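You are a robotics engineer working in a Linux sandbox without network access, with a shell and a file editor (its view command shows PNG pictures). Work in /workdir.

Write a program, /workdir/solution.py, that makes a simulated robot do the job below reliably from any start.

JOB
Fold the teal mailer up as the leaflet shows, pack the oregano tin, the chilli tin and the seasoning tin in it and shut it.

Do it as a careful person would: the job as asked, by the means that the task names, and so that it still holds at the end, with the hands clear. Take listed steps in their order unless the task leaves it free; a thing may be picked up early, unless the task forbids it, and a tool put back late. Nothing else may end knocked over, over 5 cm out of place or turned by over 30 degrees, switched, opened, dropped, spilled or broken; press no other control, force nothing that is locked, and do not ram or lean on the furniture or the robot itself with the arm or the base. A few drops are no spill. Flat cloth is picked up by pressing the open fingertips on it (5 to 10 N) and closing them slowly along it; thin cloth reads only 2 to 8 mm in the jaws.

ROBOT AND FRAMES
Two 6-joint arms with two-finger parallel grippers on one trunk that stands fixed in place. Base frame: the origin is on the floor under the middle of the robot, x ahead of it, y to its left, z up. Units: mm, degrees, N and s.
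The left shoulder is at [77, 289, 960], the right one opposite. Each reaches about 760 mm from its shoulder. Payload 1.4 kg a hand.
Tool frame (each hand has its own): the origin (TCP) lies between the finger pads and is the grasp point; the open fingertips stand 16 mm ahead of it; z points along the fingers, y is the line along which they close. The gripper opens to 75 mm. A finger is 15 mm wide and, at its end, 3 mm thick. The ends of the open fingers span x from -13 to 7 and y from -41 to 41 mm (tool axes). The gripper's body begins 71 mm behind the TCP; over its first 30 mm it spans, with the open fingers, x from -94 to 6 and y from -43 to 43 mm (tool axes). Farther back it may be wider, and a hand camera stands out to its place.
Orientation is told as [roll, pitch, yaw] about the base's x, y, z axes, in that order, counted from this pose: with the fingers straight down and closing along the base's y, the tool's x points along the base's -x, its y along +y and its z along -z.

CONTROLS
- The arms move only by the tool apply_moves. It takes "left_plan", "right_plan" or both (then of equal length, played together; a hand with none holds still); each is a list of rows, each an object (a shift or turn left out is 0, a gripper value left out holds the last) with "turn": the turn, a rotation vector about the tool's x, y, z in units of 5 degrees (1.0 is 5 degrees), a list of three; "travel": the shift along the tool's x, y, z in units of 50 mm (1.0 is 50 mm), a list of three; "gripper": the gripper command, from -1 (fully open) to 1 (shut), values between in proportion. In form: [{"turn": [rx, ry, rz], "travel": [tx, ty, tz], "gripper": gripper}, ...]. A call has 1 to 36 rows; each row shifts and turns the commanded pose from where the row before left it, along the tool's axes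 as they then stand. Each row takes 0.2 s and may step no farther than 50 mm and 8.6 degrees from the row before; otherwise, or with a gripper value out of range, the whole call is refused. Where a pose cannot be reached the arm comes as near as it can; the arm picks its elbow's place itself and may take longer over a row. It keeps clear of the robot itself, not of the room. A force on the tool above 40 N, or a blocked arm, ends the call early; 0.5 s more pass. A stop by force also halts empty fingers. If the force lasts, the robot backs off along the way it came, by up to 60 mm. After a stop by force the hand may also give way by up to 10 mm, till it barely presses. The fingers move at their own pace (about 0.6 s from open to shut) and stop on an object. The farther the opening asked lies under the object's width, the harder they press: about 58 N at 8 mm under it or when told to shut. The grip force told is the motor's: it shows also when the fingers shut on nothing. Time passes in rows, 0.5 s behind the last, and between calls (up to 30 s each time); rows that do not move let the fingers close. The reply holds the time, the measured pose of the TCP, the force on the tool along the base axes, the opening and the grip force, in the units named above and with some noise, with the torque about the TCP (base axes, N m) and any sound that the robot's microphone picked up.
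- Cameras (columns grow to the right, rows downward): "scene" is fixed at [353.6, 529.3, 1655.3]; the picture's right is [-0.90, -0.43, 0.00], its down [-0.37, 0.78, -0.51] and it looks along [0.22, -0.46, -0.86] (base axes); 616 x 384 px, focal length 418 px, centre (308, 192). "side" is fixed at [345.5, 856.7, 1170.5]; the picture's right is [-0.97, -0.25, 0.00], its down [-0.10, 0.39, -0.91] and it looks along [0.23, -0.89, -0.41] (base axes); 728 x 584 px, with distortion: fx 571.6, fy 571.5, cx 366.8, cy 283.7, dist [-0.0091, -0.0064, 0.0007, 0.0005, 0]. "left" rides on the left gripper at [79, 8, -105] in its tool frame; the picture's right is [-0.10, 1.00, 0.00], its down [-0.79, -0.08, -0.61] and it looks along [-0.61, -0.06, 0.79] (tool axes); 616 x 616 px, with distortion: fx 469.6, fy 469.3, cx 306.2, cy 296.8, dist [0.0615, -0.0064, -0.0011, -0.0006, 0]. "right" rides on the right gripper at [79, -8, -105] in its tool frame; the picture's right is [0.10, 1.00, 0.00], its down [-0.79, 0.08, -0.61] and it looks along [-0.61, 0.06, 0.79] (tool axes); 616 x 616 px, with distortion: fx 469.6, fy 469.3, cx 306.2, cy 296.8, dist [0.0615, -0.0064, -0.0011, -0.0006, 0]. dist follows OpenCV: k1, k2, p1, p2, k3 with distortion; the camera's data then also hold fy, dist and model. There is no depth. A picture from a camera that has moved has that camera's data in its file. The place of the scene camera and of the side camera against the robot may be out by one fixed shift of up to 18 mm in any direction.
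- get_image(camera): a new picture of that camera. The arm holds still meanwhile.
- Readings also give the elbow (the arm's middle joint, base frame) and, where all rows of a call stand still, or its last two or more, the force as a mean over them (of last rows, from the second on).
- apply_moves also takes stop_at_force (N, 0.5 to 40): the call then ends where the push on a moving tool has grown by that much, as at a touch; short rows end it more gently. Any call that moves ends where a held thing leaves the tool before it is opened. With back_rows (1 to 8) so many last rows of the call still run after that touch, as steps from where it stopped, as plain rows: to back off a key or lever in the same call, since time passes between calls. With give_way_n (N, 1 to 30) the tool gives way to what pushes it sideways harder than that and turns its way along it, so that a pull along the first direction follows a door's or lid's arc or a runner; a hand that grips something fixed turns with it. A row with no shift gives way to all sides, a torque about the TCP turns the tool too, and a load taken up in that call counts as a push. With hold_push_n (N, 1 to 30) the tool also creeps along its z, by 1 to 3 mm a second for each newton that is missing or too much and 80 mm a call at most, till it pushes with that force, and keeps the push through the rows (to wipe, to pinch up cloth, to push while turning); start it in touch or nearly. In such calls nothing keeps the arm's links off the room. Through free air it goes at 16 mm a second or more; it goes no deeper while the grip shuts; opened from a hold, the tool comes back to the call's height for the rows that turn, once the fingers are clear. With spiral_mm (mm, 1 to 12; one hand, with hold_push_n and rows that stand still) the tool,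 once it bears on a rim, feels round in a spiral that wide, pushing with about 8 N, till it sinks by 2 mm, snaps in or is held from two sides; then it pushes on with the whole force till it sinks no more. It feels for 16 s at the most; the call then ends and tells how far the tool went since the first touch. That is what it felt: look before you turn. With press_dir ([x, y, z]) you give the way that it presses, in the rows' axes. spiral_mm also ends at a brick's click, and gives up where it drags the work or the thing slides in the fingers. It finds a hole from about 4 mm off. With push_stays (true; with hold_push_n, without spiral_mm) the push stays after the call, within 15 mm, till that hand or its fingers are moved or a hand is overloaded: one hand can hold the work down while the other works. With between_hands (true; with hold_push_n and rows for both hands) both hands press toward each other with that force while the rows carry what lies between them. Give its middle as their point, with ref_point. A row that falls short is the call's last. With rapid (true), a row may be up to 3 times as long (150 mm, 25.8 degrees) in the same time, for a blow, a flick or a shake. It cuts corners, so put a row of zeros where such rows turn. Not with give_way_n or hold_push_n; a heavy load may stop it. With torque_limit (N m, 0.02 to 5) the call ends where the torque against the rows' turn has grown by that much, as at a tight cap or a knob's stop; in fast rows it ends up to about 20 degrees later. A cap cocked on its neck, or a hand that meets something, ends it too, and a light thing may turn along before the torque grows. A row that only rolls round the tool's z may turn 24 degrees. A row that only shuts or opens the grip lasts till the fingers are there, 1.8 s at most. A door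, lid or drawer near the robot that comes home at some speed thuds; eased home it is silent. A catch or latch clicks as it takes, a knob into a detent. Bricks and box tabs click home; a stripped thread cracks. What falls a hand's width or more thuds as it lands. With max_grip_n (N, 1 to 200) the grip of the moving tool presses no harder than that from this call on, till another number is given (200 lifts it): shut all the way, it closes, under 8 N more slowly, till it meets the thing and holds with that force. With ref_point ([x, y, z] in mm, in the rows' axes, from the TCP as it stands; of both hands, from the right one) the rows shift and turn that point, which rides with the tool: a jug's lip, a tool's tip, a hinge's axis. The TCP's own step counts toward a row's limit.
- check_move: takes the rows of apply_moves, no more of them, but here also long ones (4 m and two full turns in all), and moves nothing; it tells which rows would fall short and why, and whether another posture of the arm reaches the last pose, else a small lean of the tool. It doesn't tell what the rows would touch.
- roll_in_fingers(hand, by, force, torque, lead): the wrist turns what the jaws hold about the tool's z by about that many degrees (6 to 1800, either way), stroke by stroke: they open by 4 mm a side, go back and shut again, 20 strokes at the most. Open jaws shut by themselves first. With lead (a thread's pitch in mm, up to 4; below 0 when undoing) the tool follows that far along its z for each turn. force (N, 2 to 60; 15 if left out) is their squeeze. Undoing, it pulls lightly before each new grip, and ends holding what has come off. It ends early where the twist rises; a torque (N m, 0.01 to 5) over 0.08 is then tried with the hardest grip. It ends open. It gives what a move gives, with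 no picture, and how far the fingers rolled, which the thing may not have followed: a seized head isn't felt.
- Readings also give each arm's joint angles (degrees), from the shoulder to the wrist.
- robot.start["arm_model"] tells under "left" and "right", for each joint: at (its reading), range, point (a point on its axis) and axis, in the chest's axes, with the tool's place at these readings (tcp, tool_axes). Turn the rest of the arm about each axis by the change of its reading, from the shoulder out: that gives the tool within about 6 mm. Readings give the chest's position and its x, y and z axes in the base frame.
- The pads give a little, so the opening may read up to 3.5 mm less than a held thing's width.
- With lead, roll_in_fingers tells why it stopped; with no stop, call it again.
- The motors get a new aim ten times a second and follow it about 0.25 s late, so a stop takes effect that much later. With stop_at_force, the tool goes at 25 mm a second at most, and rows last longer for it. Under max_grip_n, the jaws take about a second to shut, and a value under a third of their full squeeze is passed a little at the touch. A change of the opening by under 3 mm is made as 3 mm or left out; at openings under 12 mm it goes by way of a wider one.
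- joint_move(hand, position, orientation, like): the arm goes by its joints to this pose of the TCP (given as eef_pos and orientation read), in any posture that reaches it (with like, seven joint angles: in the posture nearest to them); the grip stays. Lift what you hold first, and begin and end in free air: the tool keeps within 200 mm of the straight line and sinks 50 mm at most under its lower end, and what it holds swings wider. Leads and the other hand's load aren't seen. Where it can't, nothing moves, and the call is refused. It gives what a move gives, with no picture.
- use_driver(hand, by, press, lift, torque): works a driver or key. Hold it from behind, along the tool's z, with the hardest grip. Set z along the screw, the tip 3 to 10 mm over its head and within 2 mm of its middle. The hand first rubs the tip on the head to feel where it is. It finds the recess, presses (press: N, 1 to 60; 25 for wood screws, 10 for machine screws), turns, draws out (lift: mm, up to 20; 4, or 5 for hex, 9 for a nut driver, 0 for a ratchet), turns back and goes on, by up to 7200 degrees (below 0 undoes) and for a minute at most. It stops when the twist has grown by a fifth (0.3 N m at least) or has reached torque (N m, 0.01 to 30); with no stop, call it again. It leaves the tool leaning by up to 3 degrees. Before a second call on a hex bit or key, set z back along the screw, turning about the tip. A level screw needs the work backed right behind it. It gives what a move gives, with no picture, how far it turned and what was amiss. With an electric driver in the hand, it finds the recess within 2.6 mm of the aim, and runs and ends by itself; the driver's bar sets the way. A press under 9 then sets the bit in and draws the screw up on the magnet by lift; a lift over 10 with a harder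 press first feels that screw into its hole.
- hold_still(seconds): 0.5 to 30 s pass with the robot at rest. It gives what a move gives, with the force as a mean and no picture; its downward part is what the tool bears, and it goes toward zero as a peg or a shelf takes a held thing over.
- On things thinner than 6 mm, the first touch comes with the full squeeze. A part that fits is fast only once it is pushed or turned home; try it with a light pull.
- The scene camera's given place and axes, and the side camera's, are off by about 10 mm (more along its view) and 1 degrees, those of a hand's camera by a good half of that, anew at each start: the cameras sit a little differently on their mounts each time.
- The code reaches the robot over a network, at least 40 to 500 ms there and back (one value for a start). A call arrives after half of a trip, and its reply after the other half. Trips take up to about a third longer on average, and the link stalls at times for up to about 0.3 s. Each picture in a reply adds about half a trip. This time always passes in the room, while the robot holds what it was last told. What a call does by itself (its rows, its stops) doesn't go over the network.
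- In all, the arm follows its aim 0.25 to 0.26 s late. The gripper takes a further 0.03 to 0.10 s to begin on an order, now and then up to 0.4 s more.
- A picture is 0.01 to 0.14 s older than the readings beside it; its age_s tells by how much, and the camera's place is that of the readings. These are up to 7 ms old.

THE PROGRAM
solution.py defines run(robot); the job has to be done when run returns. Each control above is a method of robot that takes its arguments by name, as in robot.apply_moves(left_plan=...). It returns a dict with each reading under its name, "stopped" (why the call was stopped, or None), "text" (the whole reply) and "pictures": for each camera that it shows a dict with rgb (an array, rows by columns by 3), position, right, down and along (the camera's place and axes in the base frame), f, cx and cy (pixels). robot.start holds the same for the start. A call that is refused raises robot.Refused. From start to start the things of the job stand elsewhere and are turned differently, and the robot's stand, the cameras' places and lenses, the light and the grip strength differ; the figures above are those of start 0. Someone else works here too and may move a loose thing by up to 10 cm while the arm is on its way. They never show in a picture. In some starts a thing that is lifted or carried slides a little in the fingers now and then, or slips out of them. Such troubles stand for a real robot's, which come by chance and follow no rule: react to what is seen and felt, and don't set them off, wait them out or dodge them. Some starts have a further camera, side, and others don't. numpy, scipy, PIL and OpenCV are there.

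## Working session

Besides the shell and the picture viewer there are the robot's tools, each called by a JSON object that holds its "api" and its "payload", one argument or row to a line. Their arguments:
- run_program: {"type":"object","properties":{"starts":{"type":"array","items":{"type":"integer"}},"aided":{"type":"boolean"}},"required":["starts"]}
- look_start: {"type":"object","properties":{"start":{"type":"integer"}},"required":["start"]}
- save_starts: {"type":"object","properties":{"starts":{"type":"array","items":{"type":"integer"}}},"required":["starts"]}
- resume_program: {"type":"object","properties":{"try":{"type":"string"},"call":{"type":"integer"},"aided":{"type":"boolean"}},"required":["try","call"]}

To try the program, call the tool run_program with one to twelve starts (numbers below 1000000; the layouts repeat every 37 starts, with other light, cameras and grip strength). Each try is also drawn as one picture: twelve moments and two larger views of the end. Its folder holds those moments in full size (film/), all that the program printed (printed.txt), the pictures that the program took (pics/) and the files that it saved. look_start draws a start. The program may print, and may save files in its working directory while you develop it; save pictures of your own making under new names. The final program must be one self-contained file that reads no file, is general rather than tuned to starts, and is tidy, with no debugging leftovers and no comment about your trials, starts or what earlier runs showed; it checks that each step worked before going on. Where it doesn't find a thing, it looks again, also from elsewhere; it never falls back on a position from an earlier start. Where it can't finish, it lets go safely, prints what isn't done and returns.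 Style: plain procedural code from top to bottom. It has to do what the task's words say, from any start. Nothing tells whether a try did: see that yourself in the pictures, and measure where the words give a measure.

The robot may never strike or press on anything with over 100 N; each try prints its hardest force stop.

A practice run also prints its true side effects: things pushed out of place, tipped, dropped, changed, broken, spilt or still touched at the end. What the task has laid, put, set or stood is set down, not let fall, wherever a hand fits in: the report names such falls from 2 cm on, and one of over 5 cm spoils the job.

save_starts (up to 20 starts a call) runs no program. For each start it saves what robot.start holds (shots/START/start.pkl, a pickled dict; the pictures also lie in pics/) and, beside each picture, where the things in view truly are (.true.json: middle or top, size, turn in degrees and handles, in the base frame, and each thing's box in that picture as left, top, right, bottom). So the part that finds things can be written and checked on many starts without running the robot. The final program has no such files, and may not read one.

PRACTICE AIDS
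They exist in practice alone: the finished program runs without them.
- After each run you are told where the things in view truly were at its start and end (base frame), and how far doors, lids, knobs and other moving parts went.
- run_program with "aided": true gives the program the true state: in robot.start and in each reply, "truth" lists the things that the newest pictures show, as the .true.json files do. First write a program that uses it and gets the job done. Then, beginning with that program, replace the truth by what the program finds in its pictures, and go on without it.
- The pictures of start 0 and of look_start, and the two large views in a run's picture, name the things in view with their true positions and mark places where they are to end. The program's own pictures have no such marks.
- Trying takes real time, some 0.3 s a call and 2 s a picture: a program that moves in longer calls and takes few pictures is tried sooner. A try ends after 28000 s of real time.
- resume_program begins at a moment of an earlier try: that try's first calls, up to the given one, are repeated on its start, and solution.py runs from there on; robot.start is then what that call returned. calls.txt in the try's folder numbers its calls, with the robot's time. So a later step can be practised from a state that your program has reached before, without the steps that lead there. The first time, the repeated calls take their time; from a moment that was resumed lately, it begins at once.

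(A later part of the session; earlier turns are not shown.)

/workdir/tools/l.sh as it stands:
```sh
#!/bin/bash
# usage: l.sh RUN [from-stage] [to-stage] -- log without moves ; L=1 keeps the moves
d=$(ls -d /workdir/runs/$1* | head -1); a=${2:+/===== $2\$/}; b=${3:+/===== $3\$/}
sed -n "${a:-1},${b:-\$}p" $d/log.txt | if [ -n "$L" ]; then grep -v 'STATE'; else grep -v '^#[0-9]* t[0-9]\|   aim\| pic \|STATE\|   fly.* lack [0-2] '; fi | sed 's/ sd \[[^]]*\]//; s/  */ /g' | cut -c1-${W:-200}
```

```bash
cd /workdir; L=1 W=400 tools/l.sh 067_start50 sideR sideL | awk '/^#277 /,0' | sed 's/M\[[^]]*\] y-*[0-9]* t[0-9]*//; s/ beL[=~]-*[0-9]*//; s/ feL[=~]-*[0-9]*//' | grep -v "aim" | cut -c1-190
```

```text
#277 t668 L[-59.6 -58.9 35. ] F[ 2. -4. 10.] w2.4 g60 |  back=69 beR=86 feR=92 front=90 lid~-17 outR~34 
#278 t671 R[173.7 155.7 97.2] F[-2. 5. 1.] w0.0 g45 |  back=69 beR=86 feR=92 front=90 lid~-17 outR~34 
#279 t676 L[-60.1 -58.2 35.1] F[-1. 0. 11.] w2.4 g59 R[179. 129.2 117. ] F[-3. 9. -2.] w0.0 g46 |  back=84 beR~86 feR=92 front=90 lid~-17 outR~34 
#280 t679 R[137.6 -24.8 199.7] F[ 5. -5. -2.] w0.0 g45 |  back=84 beR~86 feR=92 front=90 lid~-17 outR~34 
#282 t682 R[110.7 35.2 207.2] F[-4. 7. 1.] w0.0 g45 |  back=84 beR~86 feR=92 front=90 lid=-14 outR~34 
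#283 look 216/310 m268 [-1. 0.4 -0.2] back=83(0.6) lid=-13(1.0) |  back=84 beR~86 feR=92 front=90 lid=-14 outR~34
make_way right 0 [383.8 183.1 -95.4] 13.5 way 14.0 [0. 0.] right_back_wall
#284 t687 L[-58.8 -58.9 35.1] F[ 0. 1. 10.] w2.4 g59 |  back=84 beR~86 feR=92 front=90 lid=-14 outR~34 
 fly right size 45 lack 0 ends [31.1 48.2] ['hover', 'right_back_wall', 'build_side']
#285 t691 R[173.4 124.7 122.5] F[-2. 2. -0.] w0.0 g45 |  back=84 beR=86 feR~92 front=90 lid~-14 outR~34 
#286 t697 L[-57.8 -59.9 35.1] F[ 1. -1. 12.] w2.4 g59 R[178. 128.2 116.4] F[-2. 3. -2.] w0.0 g45 |  back=84 beR=86 feR=92 front=90 lid~-14 outR~34 
#287 t700 R[139.1 -25.1 196.7] F[ 4. -4. -2.] w0.0 g46 |  back=84 beR~86 feR=92 front=90 lid~-14 outR~34 
#289 t702 R[110.9 34.9 205.1] F[ 6. -10. -2.] w0.0 g46 |  back=84 beR~86 feR=92 front=90 lid=-12 outR~34 
#290 look 215/306 m254 [ 1.6 -1.3 -0.6] back=84(0.6) lid=-11(0.9) |  back=84 beR~86 feR=92 front=90 lid=-12 outR~34
make_way right 0 [383.3 182.7 -95.9] 13.4 way 14.0 [0. 0.] roll_side
#291 t706 L[-58.8 -59.2 35.1] F[ 1. -2. 11.] w2.4 g60 |  back=84 beR~86 feR=92 front=90 lid=-12 outR~34 
#292 t710 R[253. -22.8 69.3] F[-0. 1. 1.] w0.0 g46 |  back=84 beR~86 feR=92 front=90 lid~-12 outR=32 
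#293 t711 L[-58.6 -58.7 35. ] F[ 2. -1. 9.] w2.4 g59 R[198.9 -23. 42.4] F[ 1. -1. 0.] w0.0 g45 |  back=84 beR=86 feR=92 front=90 lid~-12 outR=32 
#294 t712 L[-58.4 -59.4 35.2] F[ 2. -1. 10.] w2.4 g59 R[193.8 -19.1 57.4] F[-1. 1. -1.] w0.0 g46 |  back=84 beR=86 feR=92 front=90 lid~-12 outR=33 
#295 t714 L[-58.5 -59.3 35.1] F[ 1. -0. 10.] w2.4 g58 R[175.9 -24. 81.3] F[ 1. -1. -1.] w0.0 g46 |  back~84 beR=86 feR=92 front=90 lid~-12 outR=46 
#296 t715 L[-58.6 -59.3 35.1] F[3. 1. 9.] w2.4 g59 R[163.2 -24.7 87.1] F[ 2. -2. -3.] w30.0 g0 |  back~84 beR=86 feR=92 front=90 inR=2 lid~-12 outR=60 topR=3 
#297 t716 L[-58.5 -59.2 35.1] F[1. 1. 8.] w2.4 g58 R[144.1 -23.8 90.4] F[ 4. -3. 0.] w60.0 g0 |  back~84 beR=87 feR=92 front=90 inR=4 lid~-12 outR=75 topR=5 
#298 t716 L[-58.6 -59.3 35.1] F[ 1. -0. 9.] w2.4 g60 R[115.2 -24.4 88.2] F[ 5. -3. 1.] w60.0 g0 |  back~84 beR=90 feR=92 front=90 inR=4 lid~-12 outR=90 topR=5 
#299 t718 L[-58.7 -59.3 35.1] F[ 2. -1. 9.] w2.4 g59 R[ 94.4 -24.6 79.9] F[ 9. -5. 1.] w47.8 g0 |  back~84 beR=91 feR=92 front=90 inR=13 lid~-12 outR=90 topR=25 
#300 t718 L[-58.7 -59.2 35. ] F[ 4. -0. 9.] w2.4 g59 R[ 86.3 -24.5 70.6] F[ 2. -1. 3.] w56.9 g0 |  back=84 beR=91 feR=92 front=90 inR=13 lid~-12 outR=90 topR=49 
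#301 t720 L[-58.3 -59.1 35.1] F[2. 0. 9.] w2.4 g60 R[ 81. -23.6 59.8] F[ 4. -3. 2.] w56.9 g0 |  back=84 beR=91 feR=92 front=90 inR=12 lid~-12 outR=90 topR=73 
#302 t720 L[-58.7 -59.2 35. ] F[ 2. 1. 14.] w2.4 g59 R[ 76.7 -23.4 52.2] F[10. -5. 2.] w53.8 g0 |  back=84 beR=90 feR=92 front=90 inR=12 lid~-12 outR=90 topR=88 
#303 t722 L[-58.8 -59.3 35. ] F[ 3. 1. 11.] w2.4 g59 R[ 74.9 -23.1 47.7] F[ 9. -4. 3.] w48.7 g0 |  back=84 beR=91 feR=92 front=90 inR=18 lid~-12 outR=90 topR=92 
#304 t722 L[-58.7 -59.2 35. ] F[ 1. 0. 10.] w2.4 g59 R[ 78.1 -22.4 41. ] F[ 3. -1. 3.] w41.8 g0 |  back=85 beR=91 feR=92 front=90 inR=31 lid~-12 outR=90 topR=94 
#305 t724 L[-58.7 -59.2 35. ] F[ 2. 1. 12.] w2.4 g59 R[ 82.2 -22.7 33.9] F[10. -3. 5.] w33.1 g1 |  back=86 beR=90 feR=92 front=90 inR=44 lid~-12 outR=90 topR=98 
#306 t724 L[-58.7 -59.2 35.1] F[1. 2. 9.] w2.4 g60 R[ 87.3 -21.9 28.9] F[-1. -0. 2.] w23.3 g0 |  back=86 beR=90 feR=92 front=90 inR=60 lid~-12 outR=90 topR=98 
#307 t727 L[-58.9 -59.2 35. ] F[2. 0. 8.] w2.4 g59 R[ 79.9 -21.7 4.5] F[-8. 3. 0.] w38.2 g1 |  back=86 beR=90 feR=90 front=90 inR=56 lid~-12 outR=89 topR=97 
#308 t728 L[-58. -59.5 35.7] F[-0. -1. 0.] w2.4 g59 R[ 87.1 -21. 5.2] F[ 0. 1. -0.] w21.4 g5 |  back=85 beR=89 feR=90 front=90 inR=90 lid~-12 outR=89 topR=79 stopped in row 4 (right hand): t
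#309 t730 L[-58.5 -59.3 35.5] F[0. 1. 0.] w2.4 g59 R[ 91.1 -20.6 5. ] F[-0. -1. -1.] w11.5 g1 |  back=85 beR=90 feR=90 front=90 inR=108 lid~-12 outR=90 topR=70 stopped in row 3 (right hand):
#310 t731 L[-59.9 -59.6 35. ] F[-2. 2. 10.] w2.4 g59 R[ 92.3 -20.4 5.5] F[-4. 3. 1.] w8.4 g44 |  back=85 beR=90 feR=90 front=90 inR=111 lid~-12 outR=90 topR=69 
#311 t733 L[-59.8 -59.6 35. ] F[-1. 3. 9.] w2.4 g59 R[ 93. -22.1 22.2] F[ 0. -0. -1.] w17.5 g0 |  back=84 beR=90 feR=90 front=90 inR=107 lid~-12 outR=90 topR=70 
#312 t734 L[-59.4 -59.6 35.2] F[-2. 3. 9.] w2.4 g59 R[ 92.4 -22.6 23.5] F[ 3. -1. -1.] w9.8 g4 |  back=84 beR=90 feR=90 front=90 inR=110 lid~-12 outR=90 topR=69 
#313 t737 L[-59.4 -59.6 35. ] F[-2. 3. 11.] w2.4 g60 R[ 93.1 -22.9 18.3] F[ 9. -5. 7.] w10.1 g6 |  back=84 beR=90 feR=90 front=90 inR=110 lid~-12 outR=90 topR=69 
#314 t738 L[-59.4 -59.6 35. ] F[-0. 2. 9.] w2.4 g59 R[ 94.8 -22.9 21.8] F[ 2. -1. -2.] w18.0 g0 |  back=84 beR=90 feR=90 front=90 inR=110 lid~-12 outR=90 topR=69 
#315 t741 L[-57.7 -59.6 35.3] F[ 0. -1. 0.] w2.4 g59 R[ 93.7 -22.5 22.9] F[10. -5. 1.] w12.7 g0 |  back=84 beR=90 feR=90 front=90 inR=109 lid~-12 outR=90 topR=70 stopped in row 4 (right hand
#316 t742 L[-57. -59.6 35.6] F[-1. -1. 1.] w2.4 g59 R[ 93.9 -21.7 23.4] F[ 7. -4. 0.] w9.8 g10 |  back=84 beR=90 feR=90 front=90 inR=110 lid~-12 outR=90 topR=69 stopped in row 2 (right hand)
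#317 t744 L[-57.7 -59.8 35.2] F[-1. 1. 11.] w2.4 g58 R[ 90.4 -21.7 22.5] F[-0. 0. -2.] w18.0 g0 |  back=84 beR=89 feR=90 front=90 inR=96 lid~-12 outR=89 topR=74 
#318 t746 L[-57.9 -59.9 35.1] F[-1. 1. 11.] w2.4 g60 R[ 93.3 -22. 22.4] F[ 2. -1. 0.] w8.6 g35 |  back=84 beR=90 feR=90 front=90 inR=111 lid~-12 outR=90 topR=69 
#319 t748 L[-57.9 -59.8 35.1] F[-2. 1. 7.] w2.4 g59 R[ 93.6 -22.6 20.7] F[ 5. -2. 11.] w8.6 g35 |  back=84 beR=90 feR=90 front=90 inR=111 lid~-12 outR=90 topR=69 
#320 t750 L[-57.9 -59.9 35.1] F[-0. 2. 9.] w2.4 g59 R[ 93.4 -22.5 18.8] F[ 1. 1. -1.] w17.5 g1 |  back=84 beR=90 feR=90 front=90 inR=104 lid~-12 outR=90 topR=71 
#321 t751 L[-57.7 -60. 35.2] F[-2. 1. 10.] w2.4 g59 R[ 93.7 -22.4 19.6] F[-1. 0. 0.] w8.9 g21 |  back=84 beR=90 feR=90 front=90 inR=111 lid~-12 outR=90 topR=69 
#322 t753 L[-57.7 -59.9 35.1] F[-1. 1. 8.] w2.4 g59 R[ 94. -23.6 17.8] F[-3. 2. 8.] w8.9 g21 |  back=84 beR=90 feR=90 front=90 inR=111 lid~-12 outR=90 topR=69 
#323 t755 L[-57.7 -59.9 35.2] F[-2. 2. 10.] w2.4 g59 R[ 94.2 -21.4 20.1] F[ 5. -3. -0.] w17.8 g0 |  back=84 beR=90 feR=90 front=90 inR=106 lid~-12 outR=90 topR=70 
#324 t757 L[-57.7 -59.9 35.2] F[-1. 1. 10.] w2.4 g58 R[ 93.9 -21.7 20.4] F[-1. 1. -0.] w8.9 g20 |  back=84 beR=90 feR=90 front=90 inR=111 lid~-12 outR=90 topR=69 
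#325 t759 L[-57.7 -59.8 35.1] F[-0. 1. 8.] w2.4 g59 R[ 93.9 -22.5 19.2] F[-7. 3. 8.] w8.9 g19 |  back=84 beR=90 feR=90 front=90 inR=111 lid~-12 outR=90 topR=69 
#326 t760 L[-57.7 -59.9 35.2] F[-1. -0. 8.] w2.4 g59 R[ 95. -24.1 13.6] F[ 0. 0. -2.] w33.8 g1 |  back=84 beR=89 feR=90 front=90 inR=95 lid~-12 outR=89 topR=73 
#327 t761 L[-57.7 -59.9 35.2] F[-2. 0. 9.] w2.4 g59 R[ 98.5 -25.5 79.6] F[-1. 1. -2.] w33.8 g0 |  back~84 beR=86 feR=90 front=90 inR=63 lid~-12 outR=52 topR=52 
#328 t764 R[125.8 -25.1 217. ] F[-7. 7. 2.] w0.0 g46 |  back=84 beR~86 feR=90 front=90 inR=63 lid~-12 outR~52 topR~52 
#330 t767 R[110.2 35.4 205.4] F[-5. 9. 2.] w0.0 g45 |  back=84 beR~86 feR~90 front=90 inR=63 lid=-13 outR~52 topR~52 
#331 look 170/264 m292 [0.3 0.6 0.2] back=83(0.6) lid=-13(1.3) outer R=50(0.8) top R=51(4.3) inner R=56(4.7) |  back=84 beR~86 feR~90 front=90 inR=63 lid=-13 outR~52 topR~52
make_way right 0 [383.2 182.3 -96. ] 13.0 way 14.0 [0. 0.] right_back_wall
#332 t771 L[-58.2 -60.3 35.2] F[-1. 1. 9.] w2.4 g59 |  back=84 beR~86 feR~90 front=90 inR=63 lid=-13 outR~52 topR~52 
 fly right size 45 lack 0 ends [33. 48.2] ['hover', 'right_back_wall', 'build_side']
#333 t776 R[173.2 122.8 122.6] F[ 0. -2. 1.] w0.0 g45 |  back=84 beR=86 feR~90 front=90 inR=63 lid~-13 outR~52 topR=52 
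#334 t781 L[-59. -59.6 35.1] F[-3. -0. 11.] w2.4 g59 R[179.7 128.3 116.7] F[-2. 5. -1.] w0.0 g46 |  back=84 beR~86 feR=90 front=90 inR~63 lid~-13 outR~52 topR=52 
#335 t784 R[138.6 -26.6 196.6] F[-0. 0. -1.] w0.0 g45 |  back=84 beR~86 feR=90 front=90 inR=63 lid~-13 outR~52 topR=52 
#337 t787 R[111.1 33.8 203.7] F[ 5. -8. -2.] w0.0 g46 |  back=84 beR~86 feR~90 front=90 inR=63 lid=-12 outR~52 topR~52 
#338 look 167/267 m271 [-2.1 0.4 0.4] back=85(0.8) lid=-14(1.3) |  back=84 beR~86 feR~90 front=90 inR=63 lid=-12 outR~52 topR~52
make_way right 0 [382.4 183.2 -96. ] 12.8 way 14.0 [0. 0.] roll_side
#339 t790 L[-57.2 -59.6 35.1] F[-2. 3. 10.] w2.4 g59 |  back=84 beR~86 feR~90 front=90 inR=63 lid=-12 outR~52 topR~52 
#340 t794 R[163.4 -21.4 97.1] F[-2. 3. -1.] w70.3 g0 |  back~84 beR=86 feR=90 front=90 inR=63 lid~-12 outR=51 topR=52 
#341 t795 L[-57.3 -59.4 35.1] F[-2. 1. 7.] w2.4 g59 R[163.6 -21.7 63.4] F[-1. 0. 2.] w70.3 g0 |  back~84 beR=86 feR=90 front=90 inR=63 lid~-12 outR=51 topR=52 
#342 t796 L[-56.9 -60. 35.2] F[-2. -1. 6.] w2.4 g59 R[ 94. -18.5 73. ] F[ 5. -4. 2.] w70.3 g0 |  back~84 beR=86 feR=90 front=90 inR=63 lid~-12 outR=66 topR=52 
#343 t797 L[-57.3 -60.4 35.2] F[-1. 2. 8.] w2.4 g59 R[ 89.9 -19.6 74.5] F[ 5. -5. 1.] w70.3 g0 |  back~84 beR=86 feR=90 front=90 inR=63 lid~-12 outR=71 topR=52 
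#344 t798 L[-57.1 -60. 35.2] F[-0. -0. 8.] w2.4 g59 R[ 84.4 -22.9 73.5] F[ 2. -1. 0.] w70.3 g1 |  back=84 beR=87 feR=90 front=90 inR=63 lid~-12 outR=76 topR=52 
#345 t799 L[-57.3 -59.9 35. ] F[-0. -0. 8.] w2.4 g59 R[ 79.8 -23. 71. ] F[2. 0. 2.] w70.3 g0 |  back=84 beR=88 feR=90 front=90 inR=63 lid~-12 outR=80 topR=52 
#346 t800 L[-57.1 -59.6 35. ] F[-1. -0. 9.] w2.4 g59 R[ 72.4 -22.9 72.1] F[-1. 3. 0.] w70.3 g1 |  back=84 beR=89 feR=90 front=90 inR=63 lid~-12 outR=88 topR=52 
#347 t801 L[-57.4 -59.7 35. ] F[-0. 1. 6.] w2.4 g59 R[ 81.2 -24.5 58.6] F[ 6. -4. 0.] w56.4 g0 |  back=84 beR=88 feR=92 front=90 inR=63 lid~-12 outR=79 topR=52 
#348 t803 L[-57.5 -59.7 34.9] F[ 0. -1. 10.] w2.4 g59 R[ 80.4 -24.5 50.7] F[ 2. -1. 2.] w53.5 g0 |  back=84 beR=88 feR=92 front=90 inR=63 lid~-12 outR=79 topR=53 
#349 t804 L[-57.5 -59.7 34.9] F[ 1. -1. 9.] w2.4 g59 R[ 79.7 -23.3 44.4] F[ 9. -5. 2.] w48.5 g0 |  back=84 beR=88 feR=92 front=90 inR=68 lid~-12 outR=83 topR=57 
#350 t805 L[-57.5 -59.7 34.9] F[ 0. -1. 7.] w2.4 g59 R[ 80.4 -22.3 38.9] F[-4. 3. 1.] w41.5 g0 |  back=84 beR=89 feR=92 front=90 inR=74 lid~-12 outR=86 topR=62 
#351 t806 L[-57.5 -59.7 34.9] F[ 1. -0. 9.] w2.4 g59 R[ 84. -21.6 33. ] F[-2. 1. 1.] w31.7 g0 |  back=84 beR=89 feR=92 front=90 inR=80 lid~-12 outR=88 topR=69 
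#352 t807 L[-57.5 -59.7 34.9] F[ 1. -1. 10.] w2.4 g59 R[ 89.3 -20. 27.8] F[-6. 2. 1.] w21.6 g0 |  back=84 beR=89 feR=90 front=90 inR=88 lid~-12 outR=89 topR=75 
#353 t809 L[-57.5 -59.7 34.9] F[ 0. -1. 8.] w2.4 g59 R[ 86.6 -22.8 4.3] F[-2. 1. 2.] w37.7 g0 |  back=84 beR=89 feR=90 front=90 inR=88 lid~-12 outR=88 topR=72 
#354 t810 L[-57.5 -59.7 34.9] F[ 0. -1. 8.] w2.4 g59 R[ 88.7 -22.5 4.9] F[-0. 1. -1.] w21.8 g1 |  back=84 beR=89 feR=90 front=90 inR=94 lid~-12 outR=89 topR=75 
#355 t812 L[-57.8 -59.8 34.9] F[ 0. -0. 11.] w2.4 g59 R[ 93. -21.8 5.5] F[-12. 4. -2.] w12.0 g0 |  back=84 beR=90 feR=90 front=90 inR=108 lid~-12 outR=90 topR=70 
#356 t813 L[-57.8 -59.8 34.9] F[ 0. 0. 11.] w2.4 g59 R[ 94.3 -21.9 5.1] F[-3. 2. 0.] w8.6 g40 |  back=84 beR=90 feR=90 front=90 inR=111 lid~-12 outR=90 topR=69 
#357 t815 L[-57.8 -59.8 34.9] F[ 0. 0. 10.] w2.4 g59 R[ 95.3 -22.9 21.5] F[-7. 4. -4.] w17.5 g0 |  back=84 beR=90 feR=90 front=90 inR=107 lid~-12 outR=90 topR=70 
#358 t817 L[-57.1 -59.7 35.1] F[ 1. -0. 9.] w2.4 g59 R[ 95.2 -23.6 22.1] F[ 3. -1. -1.] w9.4 g2 |  back=84 beR=90 feR=90 front=90 inR=108 lid~-12 outR=90 topR=72 
#359 t819 L[-57.3 -59.7 34.9] F[ 0. -1. 9.] w2.4 g59 R[ 95.4 -23.9 9.4] F[ 1. -1. 4.] w9.4 g2 |  back=86 beR=90 feR=90 front=90 inR=100 lid~-12 outR=90 topR=80 heard: click, click
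#360 t820 L[-57.2 -59.8 34.9] F[ 2. -0. 7.] w2.4 g59 R[ 96.9 -23.8 6.5] F[-11. 6. -3.] w34.3 g0 |  back=88 beR=90 feR=90 front=90 inR=99 lid~-12 outR=90 topR=80 
#361 t822 L[-57.2 -59.8 34.9] F[ 1. -1. 9.] w2.4 g59 R[ 96. -23. 80.7] F[ 0. -1. 0.] w34.3 g0 |  back~88 beR=90 feR=90 front=90 inR=99 lid~-12 outR=90 topR=80 
#362 t823 R[ 92.6 -10. 95.1] F[ 8. -5. -1.] w0.0 g40 |  back~88 beR=90 feR=90 front=90 inR=99 lid=-12 outR=90 topR=80 
#363 t828 L[-57.2 -59.7 34.9] F[ 1. 1. 10.] w2.4 g59 R[ 95.6 -11.5 84.2] F[ 2. -1. -2.] w0.0 g40 |  back~88 beR=90 feR=90 front=90 inR=97 lid=-12 outR=90 topR=82 
OK sideR #363 675s wait 1064 cpu 77
===== sideL
```

```bash
cd /workdir; grep -ln "max_grip" -r --include=*.py . | head -20; ls an exp; grep -n "max_grip" -r --include=*.py . | cut -c1-220 | head -20
```

```text
./src/g_tins.py
./solution.py
./an/src_064/g_tins.py
./an/src_063/g_tins.py
./an/src_066/g_tins.py
./an/src_061/g_tins.py
./an/src_065/g_tins.py
./runs/067_start33/solution.py
./runs/064_start18/solution.py
./runs/066_start7/solution.py
./runs/062_start7/solution.py
./runs/065_start23/solution.py
./runs/062_start3/solution.py
./runs/051_start12/solution.py
./runs/053_start12/solution.py
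./runs/055_start12/solution.py
./runs/066_start33/solution.py
./runs/067_start52/solution.py
./runs/065_start28/solution.py
./runs/067_start23/solution.py
an:
a1.py
a1.txt
a2.py
a3.py
a4.py
a5.py
f1.py
f2.py
f3.py
f3b.py
f4.py
f5.py
lay.py
layouts.pkl
m1.py
poses.pkl
rooms.pkl
src_048
src_061
src_063
src_064
src_065
src_066
t1.py
t2.py
t3.py
wrist.py

exp:
all.py
dbg.py
e1.py
e10.py
e11.py
e12.py
e13.py
e14.py
e15.py
e16.py
e17.py
e18.py
e19.py
e2.py
e20.py
e21.py
e22.py
e23.py
e24.py
e25.py
e26.py
e27.py
e28.py
e29.py
e3.py
e30.py
e31.py
e32.py
e33.py
e4.py
e5.py
e6.py
e7.py
e8.py
e9.py
full.py
lib0.py
lib1.py
s1.py
spoil.py
vis.py
./src/g_tins.py:86:    move({'right': [(*S['taken'], SHUT, 7)]}, max_grip_n=30)
./src/g_tins.py:153:    move({'right': [(*true_pose('right', *S['aim']['right']), None)]}, max_grip_n=200)
./solution.py:1777:    move({'right': [(*S['taken'], SHUT, 7)]}, max_grip_n=30)
./solution.py:1844:    move({'right': [(*true_pose('right', *S['aim']['right']), None)]}, max_grip_n=200)
./an/src_064/g_tins.py:72:    move({'right': [(aim - 20 * Z, R, SHUT, 7)]}, max_grip_n=30)
./an/src_064/g_tins.py:122:    move({'right': [(*true_pose('right', *S['aim']['right']), None)]}, max_grip_n=200)
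./an/src_063/g_tins.py:72:    move({'right': [(aim - 20 * Z, R, SHUT, 7)]}, max_grip_n=30)
./an/src_063/g_tins.py:122:    move({'right': [(*true_pose('right', *S['aim']['right']), None)]}, max_grip_n=200)
./an/src_066/g_tins.py:86:    move({'right': [(*S['taken'], SHUT, 7)]}, max_grip_n=30)
./an/src_066/g_tins.py:153:    move({'right': [(*true_pose('right', *S['aim']['right']), None)]}, max_grip_n=200)
./an/src_061/g_tins.py:72:    move({'right': [(aim - 20 * Z, R, SHUT, 7)]}, max_grip_n=30)
./an/src_061/g_tins.py:124:    move({'right': [(*true_pose('right', *S['aim']['right']), None)]}, max_grip_n=200)
./an/src_065/g_tins.py:86:    move({'right': [(*S['taken'], SHUT, 7)]}, max_grip_n=30)
./an/src_065/g_tins.py:153:    move({'right': [(*true_pose('right', *S['aim']['right']), None)]}, max_grip_n=200)
./runs/067_start33/solution.py:1777:    move({'right': [(*S['taken'], SHUT, 7)]}, max_grip_n=30)
./runs/067_start33/solution.py:1844:    move({'right': [(*true_pose('right', *S['aim']['right']), None)]}, max_grip_n=200)
./runs/064_start18/solution.py:1699:    move({'right': [(aim - 20 * Z, R, SHUT, 7)]}, max_grip_n=30)
./runs/064_start18/solution.py:1749:    move({'right': [(*true_pose('right', *S['aim']['right']), None)]}, max_grip_n=200)
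./runs/066_start7/solution.py:1758:    move({'right': [(*S['taken'], SHUT, 7)]}, max_grip_n=30)
./runs/066_start7/solution.py:1825:    move({'right': [(*true_pose('right', *S['aim']['right']), None)]}, max_grip_n=200)
```

```bash
cd /workdir; L=1 W=400 tools/l.sh 067_start57 sideR | awk '/^#596 /,/^#680 /' | sed 's/M\[[^]]*\] y-*[0-9]* t[0-9]*//; s/ beL[=~]-*[0-9]*//; s/ feL[=~]-*[0-9]*//; s/ L\[[^]]*\] F\[[^]]*\] w[0-9.]* g[0-9]*//' | grep -v "aim" | cut -c1-170
```

```text
#596 t1572 R[178.8 133. 113.4] F[ 0. -3. -2.] w0.0 g43 |  back=82 beR=86 feR=93 front=91 lid~-14 outR~34 
#597 t1575 R[125.1 -19.4 196.8] F[-0. 2. -2.] w0.0 g43 |  back=82 beR~86 feR=93 front=92 lid~-14 outR~34 
#599 t1578 R[110.5 33.9 207.5] F[ 5. -10. -3.] w0.0 g43 |  back=82 beR~86 feR=93 front=92 lid=-12 outR~34 
#600 look 199/294 m246 [-0.1 -0.7 -0.1] back=84(0.6) lid=-14(0.9) |  back=82 beR~86 feR=93 front=92 lid=-12 outR~34
make_way right 0 [374.4 161.3 -94.6] 14.0 way 14.0 [0. 0.] roll_side
#601 t1582 |  back=82 beR~86 feR=93 front=92 lid=-12 outR~34 
#602 t1586 R[254.7 -22.6 71.6] F[-1. 5. -2.] w0.0 g43 |  back=82 beR~86 feR=93 front=92 lid~-12 outR=31 
#603 t1588 R[199.8 -22. 43.6] F[ 4. -5. 5.] w0.0 g43 |  back=82 beR=86 feR=93 front=92 lid~-12 outR=31 
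#604 t1589 R[194.8 -19.7 60.5] F[-0. 2. 2.] w0.0 g43 |  back=82 beR=86 feR=93 front=92 lid~-12 outR=34 
#605 t1590 R[177.6 -22.8 82. ] F[-1. 0. -4.] w0.0 g43 |  back~82 beR=86 feR=93 front=92 lid~-12 outR=45 
#606 t1591 R[163.2 -22.4 87.1] F[ 1. 1. -3.] w30.0 g0 |  back~82 beR=86 feR=93 front=92 inR=2 lid~-12 outR=59 topR=3 
#607 t1592 R[144.6 -22.3 90. ] F[ 6. -5. 1.] w60.0 g0 |  back~82 beR=86 feR=93 front=92 inR=4 lid~-12 outR=74 topR=5 
#608 t1593 R[115.8 -20.2 88.5] F[ 3. -3. 1.] w60.0 g0 |  back~82 beR=89 feR=93 front=92 inR=4 lid~-12 outR=89 topR=5 
#609 t1594 R[ 93. -21.3 80.5] F[ 7. -5. 2.] w47.8 g0 |  back~82 beR=91 feR=93 front=92 inR=13 lid~-12 outR=90 topR=24 
#610 t1595 R[ 85. -20.8 70.7] F[ 4. -2. 2.] w56.8 g0 |  back~82 beR=91 feR=93 front=92 inR=14 lid~-12 outR=90 topR=48 
#611 t1597 R[ 81.5 -19.9 61.5] F[ 3. -0. 2.] w56.8 g0 |  back=82 beR=91 feR=93 front=92 inR=22 lid~-12 outR=90 topR=61 
#612 t1598 R[ 77.9 -20.2 54.7] F[ 6. -3. 2.] w53.8 g0 |  back=82 beR=91 feR=93 front=92 inR=35 lid~-12 outR=90 topR=64 
#613 t1599 R[ 75.5 -20.3 49.3] F[ 4. -2. 4.] w48.8 g0 |  back=82 beR=90 feR=93 front=91 inR=43 lid~-12 outR=90 topR=68 
#614 t1600 R[ 77.7 -20.7 39.8] F[ 4. -2. 3.] w41.8 g0 |  back=83 beR=90 feR=93 front=91 inR=60 lid~-12 outR=90 topR=68 
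#615 t1601 R[ 81.9 -21.1 32.8] F[-8. 5. 2.] w32.8 g1 |  back=83 beR=90 feR=93 front=91 inR=76 lid~-12 outR=90 topR=69 
#616 t1602 R[ 87.9 -20.5 24.2] F[ 8. -5. 3.] w24.0 g0 |  back=82 beR=89 feR=92 front=91 inR=89 lid~-12 outR=89 topR=72 
#617 t1605 R[ 82.2 -21.6 5.4] F[ 9. -6. 2.] w38.2 g0 |  back=82 beR=89 feR=92 front=91 inR=88 lid~-12 outR=88 topR=67 
#618 t1606 R[ 88. -19.4 5.9] F[-4. 3. 0.] w22.2 g1 |  back=82 beR=89 feR=90 front=91 inR=101 lid~-12 outR=89 topR=68 
#619 t1608 R[ 93.1 -19.8 6.7] F[-3. 3. -1.] w12.0 g1 |  back=83 beR=90 feR=90 front=91 inR=111 lid~-12 outR=90 topR=67 
#620 t1610 R[ 94.3 -19.8 6.9] F[-3. 1. 0.] w8.5 g56 |  back=83 beR=90 feR=90 front=91 inR=113 lid~-12 outR=90 topR=67 
#621 t1612 R[ 90.9 -20. 23.7] F[-3. 1. -2.] w18.8 g0 |  back=83 beR=89 feR=90 front=91 inR=107 lid~-12 outR=89 topR=62 
#622 t1614 R[ 94.2 -19.6 23.4] F[ 2. -1. -3.] w8.2 g49 |  back=82 beR=90 feR=90 front=91 inR=115 lid~-12 outR=90 topR=64 
#623 t1616 R[ 93.4 -21. 22.2] F[-7. 5. 7.] w8.2 g48 |  back=82 beR=90 feR=90 front=91 inR=116 lid~-12 outR=90 topR=64 
#624 t1618 R[ 90.8 -19.3 24.7] F[-2. 1. -2.] w17.5 g0 |  back=82 beR=89 feR=90 front=91 inR=108 lid~-12 outR=89 topR=62 
#625 t1620 R[ 93.5 -19.7 25.4] F[ 1. 0. -0.] w9.5 g1 |  back=82 beR=90 feR=90 front=91 inR=116 lid~-12 outR=90 topR=63 
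#626 t1622 R[ 94.7 -20.8 7.1] F[-4. 3. 2.] w9.5 g1 |  back=82 beR=90 feR=90 front=91 inR=116 lid~-12 outR=90 topR=64 
#627 t1625 R[ 91.1 -20.4 23.5] F[ 5. -3. -1.] w18.8 g1 |  back=82 beR=89 feR=90 front=91 inR=109 lid~-12 outR=90 topR=59 
#628 t1626 R[ 93.7 -20.6 23.7] F[-2. -0. -2.] w9.8 g2 |  back=82 beR=90 feR=90 front=91 inR=118 lid~-12 outR=90 topR=61 
#629 t1629 R[ 94.4 -21.3 8.5] F[-0. 1. 1.] w9.8 g0 |  back=82 beR=90 feR=90 front=91 inR=117 lid~-12 outR=90 topR=63 
#630 t1631 R[ 90.2 -20.5 23. ] F[-3. 3. -3.] w17.8 g1 |  back=82 beR=90 feR=90 front=91 inR=110 lid~-12 outR=90 topR=59 
#631 t1632 R[ 93.8 -21.6 22.8] F[-3. 2. -1.] w9.0 g8 |  back=82 beR=90 feR=90 front=91 inR=118 lid~-12 outR=90 topR=62 
#632 t1635 R[ 93.9 -21.7 21.2] F[-3. 3. 9.] w9.0 g8 |  back=82 beR=90 feR=90 front=91 inR=118 lid~-12 outR=90 topR=62 
#633 t1636 R[ 90.1 -20.5 23.8] F[-0. 0. -2.] w18.0 g1 |  back=82 beR=89 feR=90 front=91 inR=109 lid~-12 outR=90 topR=59 
#634 t1638 R[ 93.6 -20.9 23.4] F[-1. 1. -1.] w9.0 g5 |  back=82 beR=90 feR=90 front=91 inR=118 lid~-12 outR=90 topR=62 
#635 t1640 R[ 93.5 -21.5 21.1] F[-1. 2. 7.] w9.0 g5 |  back=82 beR=90 feR=90 front=91 inR=118 lid~-12 outR=90 topR=62 
#636 t1642 R[ 92.1 -19.4 22.4] F[-11. 6. -2.] w34.0 g0 |  back=82 beR=89 feR=90 front=91 inR=104 lid~-12 outR=89 topR=58 
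#637 t1643 R[ 95.3 -24.6 84.2] F[ 7. -5. -3.] w34.0 g0 |  back~82 beR=86 feR=90 front=91 inR=71 lid~-12 outR=52 topR=39 
#638 t1646 R[116.7 -29.1 189.1] F[ 1. -2. -3.] w0.0 g42 |  back=82 beR~86 feR=90 front=91 inR=71 lid~-12 outR~52 topR=39 
#640 t1649 R[110.8 31.9 210. ] F[ 6. -12. -3.] w0.0 g42 |  back=82 beR~86 feR=90 front=92 inR=71 lid~-12 outR~52 topR~39 
#641 look 233/350 m224 [-0.4 1.7 -0.4] back=82(0.5) lid=-12(0.8) outer R=52(0.4) top R=50(3.7) inner R=57(3.9) |  back=82 beR~86 feR=90 front=92 inR=71 lid~-12 outR~52 to
make_way right 0 [376.6 161.5 -94.8] 14.0 way 14.0 [0. 0.] right_back_wall
#642 t1654 |  back=82 beR~86 feR=90 front=92 inR=71 lid~-12 outR~52 topR~39 
 fly right size 45 lack 0 ends [33.4 49.1] ['hover', 'right_back_wall', 'build_side']
#643 t1658 R[172.1 126.5 125.9] F[ 0. -6. 2.] w0.0 g42 |  back=82 beR=86 feR~90 front=92 inR=71 lid~-12 outR~52 topR=39 
#644 t1664 R[179.6 128.8 119. ] F[-2. 4. -1.] w0.0 g42 |  back=82 beR=86 feR~90 front=92 inR~71 lid~-12 outR~52 topR=39 
#645 t1667 R[138.6 -26.4 203.2] F[-4. 4. 0.] w0.0 g42 |  back=82 beR~86 feR~90 front=92 inR=71 lid~-12 outR~52 topR=39 
#647 t1670 R[108.2 32.6 210.1] F[ 6. -10. -2.] w0.0 g43 |  back=82 beR~86 feR~90 front=92 inR=71 lid~-12 outR~52 topR~39 
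#648 look 206/286 m212 [-0.2 -2. 0.4] back=82(0.6) lid=-11(0.9) |  back=82 beR~86 feR~90 front=92 inR=71 lid~-12 outR~52 topR~39
make_way right 0 [374.7 161.4 -94.4] 14.0 way 14.0 [0. 0.] right_back_wall
#649 t1674 |  back=82 beR~86 feR~90 front=92 inR=71 lid~-12 outR~52 topR~39 
 fly right size 45 lack 0 ends [32.7 49.1] ['hover', 'right_back_wall', 'build_side']
#650 t1679 R[173.8 126.4 127.2] F[ 1. -3. 1.] w0.0 g42 |  back=82 beR=86 feR~90 front=92 inR=71 lid~-12 outR~52 topR=39 
#651 t1684 R[178.6 128.9 122. ] F[-2. 5. -1.] w0.0 g43 |  back=84 beR~86 feR~90 front=91 inR~71 lid=-3 outR~52 topR=39 
#652 t1688 R[139.3 -27.1 202.5] F[ 1. 1. -3.] w0.0 g42 |  back=84 beR~86 feR~90 front=92 inR=71 lid=-3 outR~52 topR~39 
#654 t1691 R[110.2 32. 209.1] F[ 5. -12. -3.] w0.0 g42 |  back=84 beR~86 feR~90 front=92 inR=71 lid~-3 outR~52 topR~39 
#655 look 179/275 m230 [ 0.1 -0.6 0.1] back=86(0.7) lid=-5(0.9) |  back=84 beR~86 feR~90 front=92 inR=71 lid~-3 outR~52 topR~39
make_way right 0 [374.2 161.2 -94.4] 14.0 way 14.0 [0. 0.] roll_side
#656 t1695 |  back=84 beR~86 feR~90 front=92 inR=71 lid~-3 outR~52 topR~39 
#657 t1698 R[162.8 -22.7 104.4] F[-3. 7. -2.] w70.2 g0 |  back~84 beR=86 feR=90 front=92 inR=71 lid~-3 outR=51 topR=39 
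#658 t1700 R[162.1 -21.9 66.9] F[ 1. -1. 3.] w70.2 g0 |  back~84 beR=86 feR=90 front=92 inR=71 lid~-3 outR=51 topR=39 
#659 t1701 R[ 93.1 -18.9 82.7] F[ 7. -4. 4.] w70.0 g0 |  back~84 beR=86 feR=90 front=91 inR=71 lid~-3 outR=70 topR=39 
#660 t1702 R[ 84.5 -19.1 85. ] F[ 5. -3. 3.] w70.0 g0 |  back~84 beR=87 feR=90 front=91 inR=71 lid~-3 outR=78 topR=39 
#661 t1703 R[ 76.1 -19.2 86.7] F[ 4. -2. 5.] w70.0 g0 |  back~84 beR=89 feR=90 front=91 inR=71 lid=-3 outR=86 topR=39 
#662 t1704 R[ 70.8 -18.9 86.4] F[ 8. -3. 4.] w70.0 g0 |  back~84 beR=90 feR=90 front=91 inR=71 lid=-3 outR=90 topR=39 
#663 t1706 R[ 69.7 -18.8 86. ] F[ 8. -1. 8.] w70.2 g0 |  back~84 beR=91 feR=92 front=91 inR=71 lid=-3 outR=90 topR=39 
#664 t1707 R[ 70.3 -19.3 74.4] F[10. -5. 6.] w57.2 g0 |  back~84 beR=91 feR=94 front=91 inR=71 lid=-3 outR=90 topR=39 
#665 t1708 R[ 70.4 -19.1 70.1] F[ 9. -4. 7.] w54.2 g0 |  back=83 beR=91 feR=94 front=91 inR=71 lid~-3 outR=90 topR=39 
#666 t1709 R[ 72.4 -19.1 66.9] F[10. -3. 10.] w49.2 g0 |  back=83 beR=91 feR=95 front=91 inR=71 lid~-3 outR=90 topR=39 
#667 t1710 R[ 75.9 -18.8 64.4] F[ 7. -2. 13.] w41.2 g1 |  back=83 beR=91 feR=95 front=91 inR=71 lid~-3 outR=90 topR=39 
#668 t1712 R[ 79.6 -18.7 63.1] F[10. -3. 14.] w33.5 g1 |  back=83 beR=91 feR=95 front=91 inR=71 lid~-3 outR=90 topR=39 
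#669 t1713 R[ 84.2 -18.5 62.8] F[ 1. -1. 17.] w23.5 g0 |  back=83 beR=92 feR=96 front=91 inR=71 lid~-3 outR=90 topR=39 
#670 t1715 R[ 77.6 -17.9 62.1] F[-2. 0. 21.] w37.8 g2 |  back=83 beR=91 feR=93 front=91 inR=71 lid~-3 outR=90 topR=39 
#671 t1716 R[ 95.1 -19.5 64.3] F[-10. 6. -1.] w33.8 g0 |  back~83 beR=87 feR=93 front=91 inR=76 lid~-3 outR=77 topR=41 
#672 t1717 R[ 99.5 -21.9 85.5] F[ 0. -0. -2.] w33.8 g0 |  back~83 beR=86 feR=93 front=91 inR=71 lid~-3 outR=52 topR=39 
#673 t1720 R[119.4 -29.4 190.6] F[-3. 2. 0.] w0.0 g43 |  back=83 beR~86 feR~93 front=91 inR=71 lid~-3 outR~52 topR=39 
#675 t1723 R[111.5 32.4 211.1] F[-2. 3. 2.] w0.0 g43 |  back=83 beR~86 feR~93 front=91 inR=71 lid~-3 outR~52 topR~39 
#676 look 223/353 m230 [-0.7 2.5 -0.3] back=84(0.6) lid=-3(0.8) outer R=52(0.4) top R=50(3.8) inner R=57(3.9) |  back=83 beR~86 feR~93 front=91 inR=71 lid~-3 outR~52 topR
make_way right 0 [376.8 161.5 -94.7] 14.0 way 14.0 [0. 0.] right_back_wall
#677 t1728 |  back=83 beR~86 feR~93 front=91 inR=71 lid~-3 outR~52 topR~39 
 fly right size 45 lack 0 ends [33.7 49.2] ['hover', 'right_back_wall', 'build_side']
#678 t1732 R[172.9 115. 134.1] F[-1. 1. 0.] w0.0 g43 |  back=83 beR~86 feR~93 front=91 inR=71 lid~-3 outR~52 topR=39 
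#679 t1738 R[178.9 120.9 128.8] F[-3. 8. -0.] w0.0 g43 |  back=84 beR~86 feR=93 front=91 inR~71 lid~-3 outR~52 topR=39 
#680 t1740 R[139.6 -28.9 201.8] F[ 0. 0. -5.] w0.0 g43 |  back=84 beR~86 feR~93 front=91 inR=71 lid~-3 outR~52 topR=39 
```

```bash
cd /workdir; cat > tools/backs.py <<'E'
import re,glob,sys
for d in sorted(glob.glob('/workdir/runs/%s_start*'%sys.argv[1])):
    T=open(d+'/log.txt').read()
    sec=lambda n:''.join(re.findall(r'===== %s\n(.*?)(?======|\Z)'%n,T,re.S))
    b,f,r=sec('back'),sec('front'),sec('sideR')
    v=lambda n,s:[int(x) for l in s.split('\n') if '|' in l for x in re.findall(' '+n+r'=(-?\d+)',l.split('|')[1])]
    if not r: continue
    B=v('back',b); F=v('front',f)
    i=r.find('right_back_wall'); j=r.find('roll_side')
    print(d[14:],'back max',max(B),'rest',B[-1],'lid min',min(v('lid',b)),'lid',v('lid',b)[-1],'ear',min(v('beL',b)+v('beR',b)),'| tip min',min(v('back',f)),'after',v('back',f)[-1],'| nudged',v('back',r[i:j])[-1:],v('lid',r[i:j])[-1:],'| front max',max(F),'rest',F[-1])
E
python3 tools/backs.py '06[567]'; L=1 W=400 tools/l.sh 067_start50 back front | tail -48 | sed 's/M\[[^]]*\] y-*[0-9]* t[0-9]*//' | cut -c1-200
```

```text
065_start18 back max 145 rest 82 lid min -35 lid -18 ear -21 | tip min 71 after 71 | nudged [84] [-10] | front max 143 rest 86
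065_start21 back max 145 rest 84 lid min -35 lid -15 ear -23 | tip min 71 after 71 | nudged [84] [-15] | front max 143 rest 86
065_start22 back max 144 rest 82 lid min -33 lid -17 ear -19 | tip min 71 after 71 | nudged [85] [-4] | front max 148 rest 88
065_start24 back max 144 rest 82 lid min -34 lid -17 ear -20 | tip min 71 after 71 | nudged [85] [-4] | front max 144 rest 86
065_start25 back max 142 rest 81 lid min -32 lid -15 ear -16 | tip min 70 after 70 | nudged [83] [-12] | front max 146 rest 88
065_start26 back max 146 rest 84 lid min -37 lid -16 ear -26 | tip min 72 after 72 | nudged [85] [-15] | front max 143 rest 86
065_start27 back max 144 rest 82 lid min -35 lid -18 ear -20 | tip min 71 after 71 | nudged [84] [] | front max 146 rest 87
065_start28 back max 145 rest 84 lid min -32 lid -14 ear -22 | tip min 71 after 72 | nudged [84] [-15] | front max 143 rest 86
065_start29 back max 145 rest 83 lid min -36 lid -18 ear -22 | tip min 71 after 71 | nudged [86] [-5] | front max 142 rest 85
065_start30 back max 144 rest 82 lid min -29 lid -14 ear -19 | tip min 70 after 70 | nudged [83] [-6] | front max 144 rest 86
065_start4 back max 143 rest 81 lid min -34 lid -16 ear -16 | tip min 70 after 70 | nudged [82] [-11] | front max 148 rest 90
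066_start10 back max 144 rest 83 lid min -35 lid -18 ear -20 | tip min 71 after 71 | nudged [85] [-9] | front max 147 rest 88
066_start31 back max 143 rest 80 lid min -32 lid -15 ear -16 | tip min 70 after 70 | nudged [82] [-12] | front max 147 rest 88
066_start32 back max 143 rest 81 lid min -33 lid -16 ear -17 | tip min 70 after 70 | nudged [82] [-8] | front max 146 rest 87
066_start33 back max 144 rest 82 lid min -30 lid -15 ear -20 | tip min 71 after 71 | nudged [68] [-15] | front max 146 rest 88
066_start35 back max 144 rest 82 lid min -33 lid -16 ear -20 | tip min 71 after 71 | nudged [84] [-6] | front max 146 rest 88
066_start36 back max 144 rest 82 lid min -32 lid -16 ear -19 | tip min 70 after 70 | nudged [84] [-4] | front max 146 rest 87
066_start7 back max 145 rest 84 lid min -21 lid -7 ear -23 | tip min 71 after 71 | nudged [85] [-6] | front max 143 rest 85
067_start1 back max 144 rest 82 lid min -35 lid -17 ear -20 | tip min 71 after 71 | nudged [84] [-8] | front max 146 rest 88
067_start23 back max 146 rest 83 lid min -37 lid -19 ear -24 | tip min 71 after 72 | nudged [84] [-19] | front max 144 rest 86
067_start33 back max 144 rest 82 lid min -34 lid -17 ear -20 | tip min 71 after 71 | nudged [84] [-8] | front max 147 rest 88
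067_start34 back max 144 rest 82 lid min -32 lid -16 ear -19 | tip min 70 after 71 | nudged [84] [-4] | front max 145 rest 87
067_start37 back max 145 rest 83 lid min -35 lid -18 ear -22 | tip min 71 after 71 | nudged [85] [-10] | front max 144 rest 86
067_start39 back max 145 rest 83 lid min -32 lid -16 ear -22 | tip min 71 after 71 | nudged [84] [-11] | front max 143 rest 85
067_start50 back max 145 rest 83 lid min -34 lid -17 ear -23 | tip min 71 after 71 | nudged [84] [-12] | front max 145 rest 87
067_start52 back max 144 rest 82 lid min -34 lid -18 ear -21 | tip min 71 after 71 | nudged [84] [-10] | front max 146 rest 88
067_start57 back max 143 rest 80 lid min -35 lid -16 ear -18 | tip min 68 after 68 | nudged [82] [-12] | front max 149 rest 95
067_start63 back max 145 rest 83 lid min -34 lid -17 ear -22 | tip min 62 after 64 | nudged [84] [-14] | front max 142 rest 84
#126 t324 L[-52.7 303. 69.3] F[ 4. 5. -2.] w0.0 g46 |  back=11 lid=6 
#127 t329 L[-15.9 137.2 157.8] F[-6. -1. -3.] w0.0 g46 R[-32.7 -25.7 -0.8] F[ 0. -4. 21.] w0.0 g45 |  back=53 lid=19 tuck=2 
#128 t334 L[-15.3 199.1 102.2] F[ 3. 1. -1.] w0.0 g45 R[-33.2 -26.5 -1.9] F[ 0. -4. 21.] w0.0 g45 |  back=41 lid=7 
 fly left size 45 lack 1 ends [10.7 38.5] ['survey', 'inspect', 'raise_back_wall']
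#129 t338 L[-80.8 166.3 219.9] F[1. 1. 1.] w0.0 g46 |  back=38 lid~7 
#131 t342 L[-35.3 179.2 224.8] F[3. 1. 0.] w0.0 g46 |  back=38 lid=7 
#132 look 306/360 m363 [1.5 0. 0.3] back=38(0.5) lid=7(0.8) tuck=-0(0.9) |  back=38 lid=7
 fly left size 45 lack 0 ends [44.3 47. ] ['hover', 'raise_back_wall', 'run']
#133 t349 L[-73. 212.2 14.4] F[-2. -2. 2.] w0.0 g45 |  back=38 lid=7 
#134 t351 L[-43.8 113.4 14.1] F[-7. -3. 4.] w0.0 g45 R[-35.1 -26.5 -2.2] F[ 1. -3. 21.] w0.0 g45 |  back=43 lid=7 
#135 t352 L[-49.5 94.7 39.1] F[-2. 0. -1.] w0.0 g45 R[-34.7 -25.6 -1. ] F[ 2. -4. 21.] w0.0 g45 |  back=52 lid=7 
 aim [-45. 101.1 30.4] f 4.1 lag -9.4 [ 4.4 5.6 -7.5]
#136 t353 L[-47.5 90.5 41.8] F[ 7. 6. -4.] w0.0 g46 R[-34.1 -24.7 -0.2] F[ 1. -4. 20.] w0.0 g45 |  back=55 lid=7 
 aim [-45. 94.8 37.9] f 3.7 lag -4.6 [ 2.4 3.6 -2.9]
#137 t354 L[-46.5 86.5 44.2] F[ 2. 3. -1.] w0.0 g45 R[-34. -24.7 -0.2] F[ 1. -4. 20.] w0.0 g45 |  back=60 lid=7 
 aim [-45. 87.2 44.1] f 3.4 lag 0.4 [1.4 0. 0.7]
#138 t355 L[-45.9 77.3 46.7] F[ 0. 2. -1.] w0.0 g45 R[-34.2 -24.5 -0. ] F[ 1. -6. 21.] w0.0 g45 |  back=70 lid=7 
 aim [-45. 78.6 48.7] f 4.0 lag 0.5 [0.8 0.4 2.8]
#139 t356 L[-45.8 67.1 49.5] F[-1. 3. -1.] w0.0 g45 R[-34. -24.4 0.1] F[ 0. -5. 20.] w0.0 g45 |  back=82 lid=7 
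 aim [-45. 69.2 51.5] f 4.6 lag -0.8 [0.7 1.2 2.8]
#140 t357 L[-45.8 62.2 50.2] F[0. 2. 0.] w0.0 g46 R[-34. -24.3 0.3] F[-1. -6. 20.] w0.0 g45 |  back=88 lid=7 
 aim [-45. 59.5 52.6] f 5.0 lag 3.4 [ 0.8 -3.6 3. ]
#141 t358 L[-43.5 49.5 53. ] F[ 6. 4. -1.] w0.0 g45 R[-34.2 -24.2 -0.1] F[ -1. -11. 21.] w0.0 g46 |  back=101 lid=7 
 aim [-45. 49.7 51.7] f 6.2 lag 0.7 [-1.5 -0.5 -0.7]
#142 t359 L[-42.9 39.2 48.7] F[2. 3. 2.] w0.0 g45 R[-34. -24.2 -0.1] F[ 0. -7. 20.] w0.0 g45 |  back=113 lid=7 
 aim [-45. 40.3 49. ] f 6.8 lag -0.8 [-2.1 0.6 0.5]
#143 t360 L[-42.2 33.8 46.2] F[-0. 4. 3.] w0.0 g45 R[-34.1 -24.3 -0.1] F[-0. -6. 20.] w0.0 g45 |  back=120 
 aim [-45. 31.6 44.6] f 7.2 lag 3.0 [-2.9 -2.4 -1.8]
#144 t361 L[-42.1 28.3 42.7] F[3. 5. 5.] w0.0 g45 R[-34.1 -24. -0.2] F[-0. -9. 22.] w0.0 g45 |  back=126 lid=-10 tuck=-2 
 aim [-45. 26.7 41.1] f 8.4 lag 2.5 [-3. -1.6 -2. ]
#145 t362 L[-42.3 24.6 39.6] F[4. 6. 6.] w0.0 g46 R[-33.9 -24. 0.1] F[ 0. -9. 21.] w0.0 g45 |  back=132 lid=-16 tuck=-4 
 aim [-45. 24. 38.7] f 10.7 lag 1.5 [-2.8 -0.5 -1.7]
#146 t363 L[-42.3 22.6 37.8] F[7. 8. 6.] w0.0 g45 R[-33.7 -23.7 0.5] F[ 0. -8. 19.] w0.0 g46 |  back=135 lid=-20 tuck=-4 
 aim [-45. 21.4 36.1] f 12.8 lag 2.7 [-2.8 -0.9 -2.7]
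#147 t364 L[-43. 20.8 34.9] F[-2. 7. 12.] w0.0 g46 R[-33.7 -23.5 0.6] F[ 0. -8. 20.] w0.0 g46 |  back=139 beL=-7 lid=-25 tuck=-4 
 aim [-45. 19. 33.3] f 15.2 lag 3.1 [-2.2 -1.3 -2.9]
#148 t365 L[-42.8 18.6 32. ] F[ 3. 8. 10.] w0.0 g45 R[-33.7 -23.5 0.6] F[-0. -9. 19.] w0.0 g45 |  back=143 beL=-16 beR=-16 lid=-30 tuck=-5 
 aim [-45. 16.9 30.4] f 17.6 lag 3.3 [-2.4 -1.2 -3.2]
#149 t366 L[-42.7 16.9 29.9] F[ 3. 7. 17.] w0.0 g45 R[-33.3 -22.6 1.2] F[ 1. -8. 20.] w0.0 g45 |  back=145 beL=-23 beR=-23 lid=-34 tuck=-5 
 aim [-45. 14.9 27.3] f 20.0 lag 4.5 [-2.5 -1.2 -4.5]
#151 t383 L[-42.5 170.5 38.8] F[-7. -4. 2.] w0.0 g46 R[-35.5 -26.7 -2.2] F[ 1. -3. 18.] w0.0 g45 |  back=83 beL=-13 beR~-27 lid=-17 
 fly left size 110 lack 0 ends [44. 35.4] ['survey', 'inspect', 'raise_back_wall']
#152 t389 L[-86.7 44.4 228.7] F[-7. 5. -4.] w0.0 g45 |  back=83 beL=-13 beR~-27 lid=-17 
#154 t394 L[-64.1 99.5 277.9] F[4. 2. 2.] w0.0 g46 |  back=83 beL=-13 beR~-27 lid=-17 
#155 look 305/319 m409 [-0.2 0.3 0.1] back=82(0.5) lid=-16(0.7) tuck=-2(0.7) back ear L=-35(5.0) back ear R=-35(5.0) |  back=83 beL=-13 beR~-27 lid=-17
#156 t398 R[-32.6 -24.3 28.8] F[ 3. 2. -4.] w0.0 g45 |  back=83 beL=-13 beR~-27 lid=-17 
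OK back #156 155s wait 363 cpu 37
===== front
```

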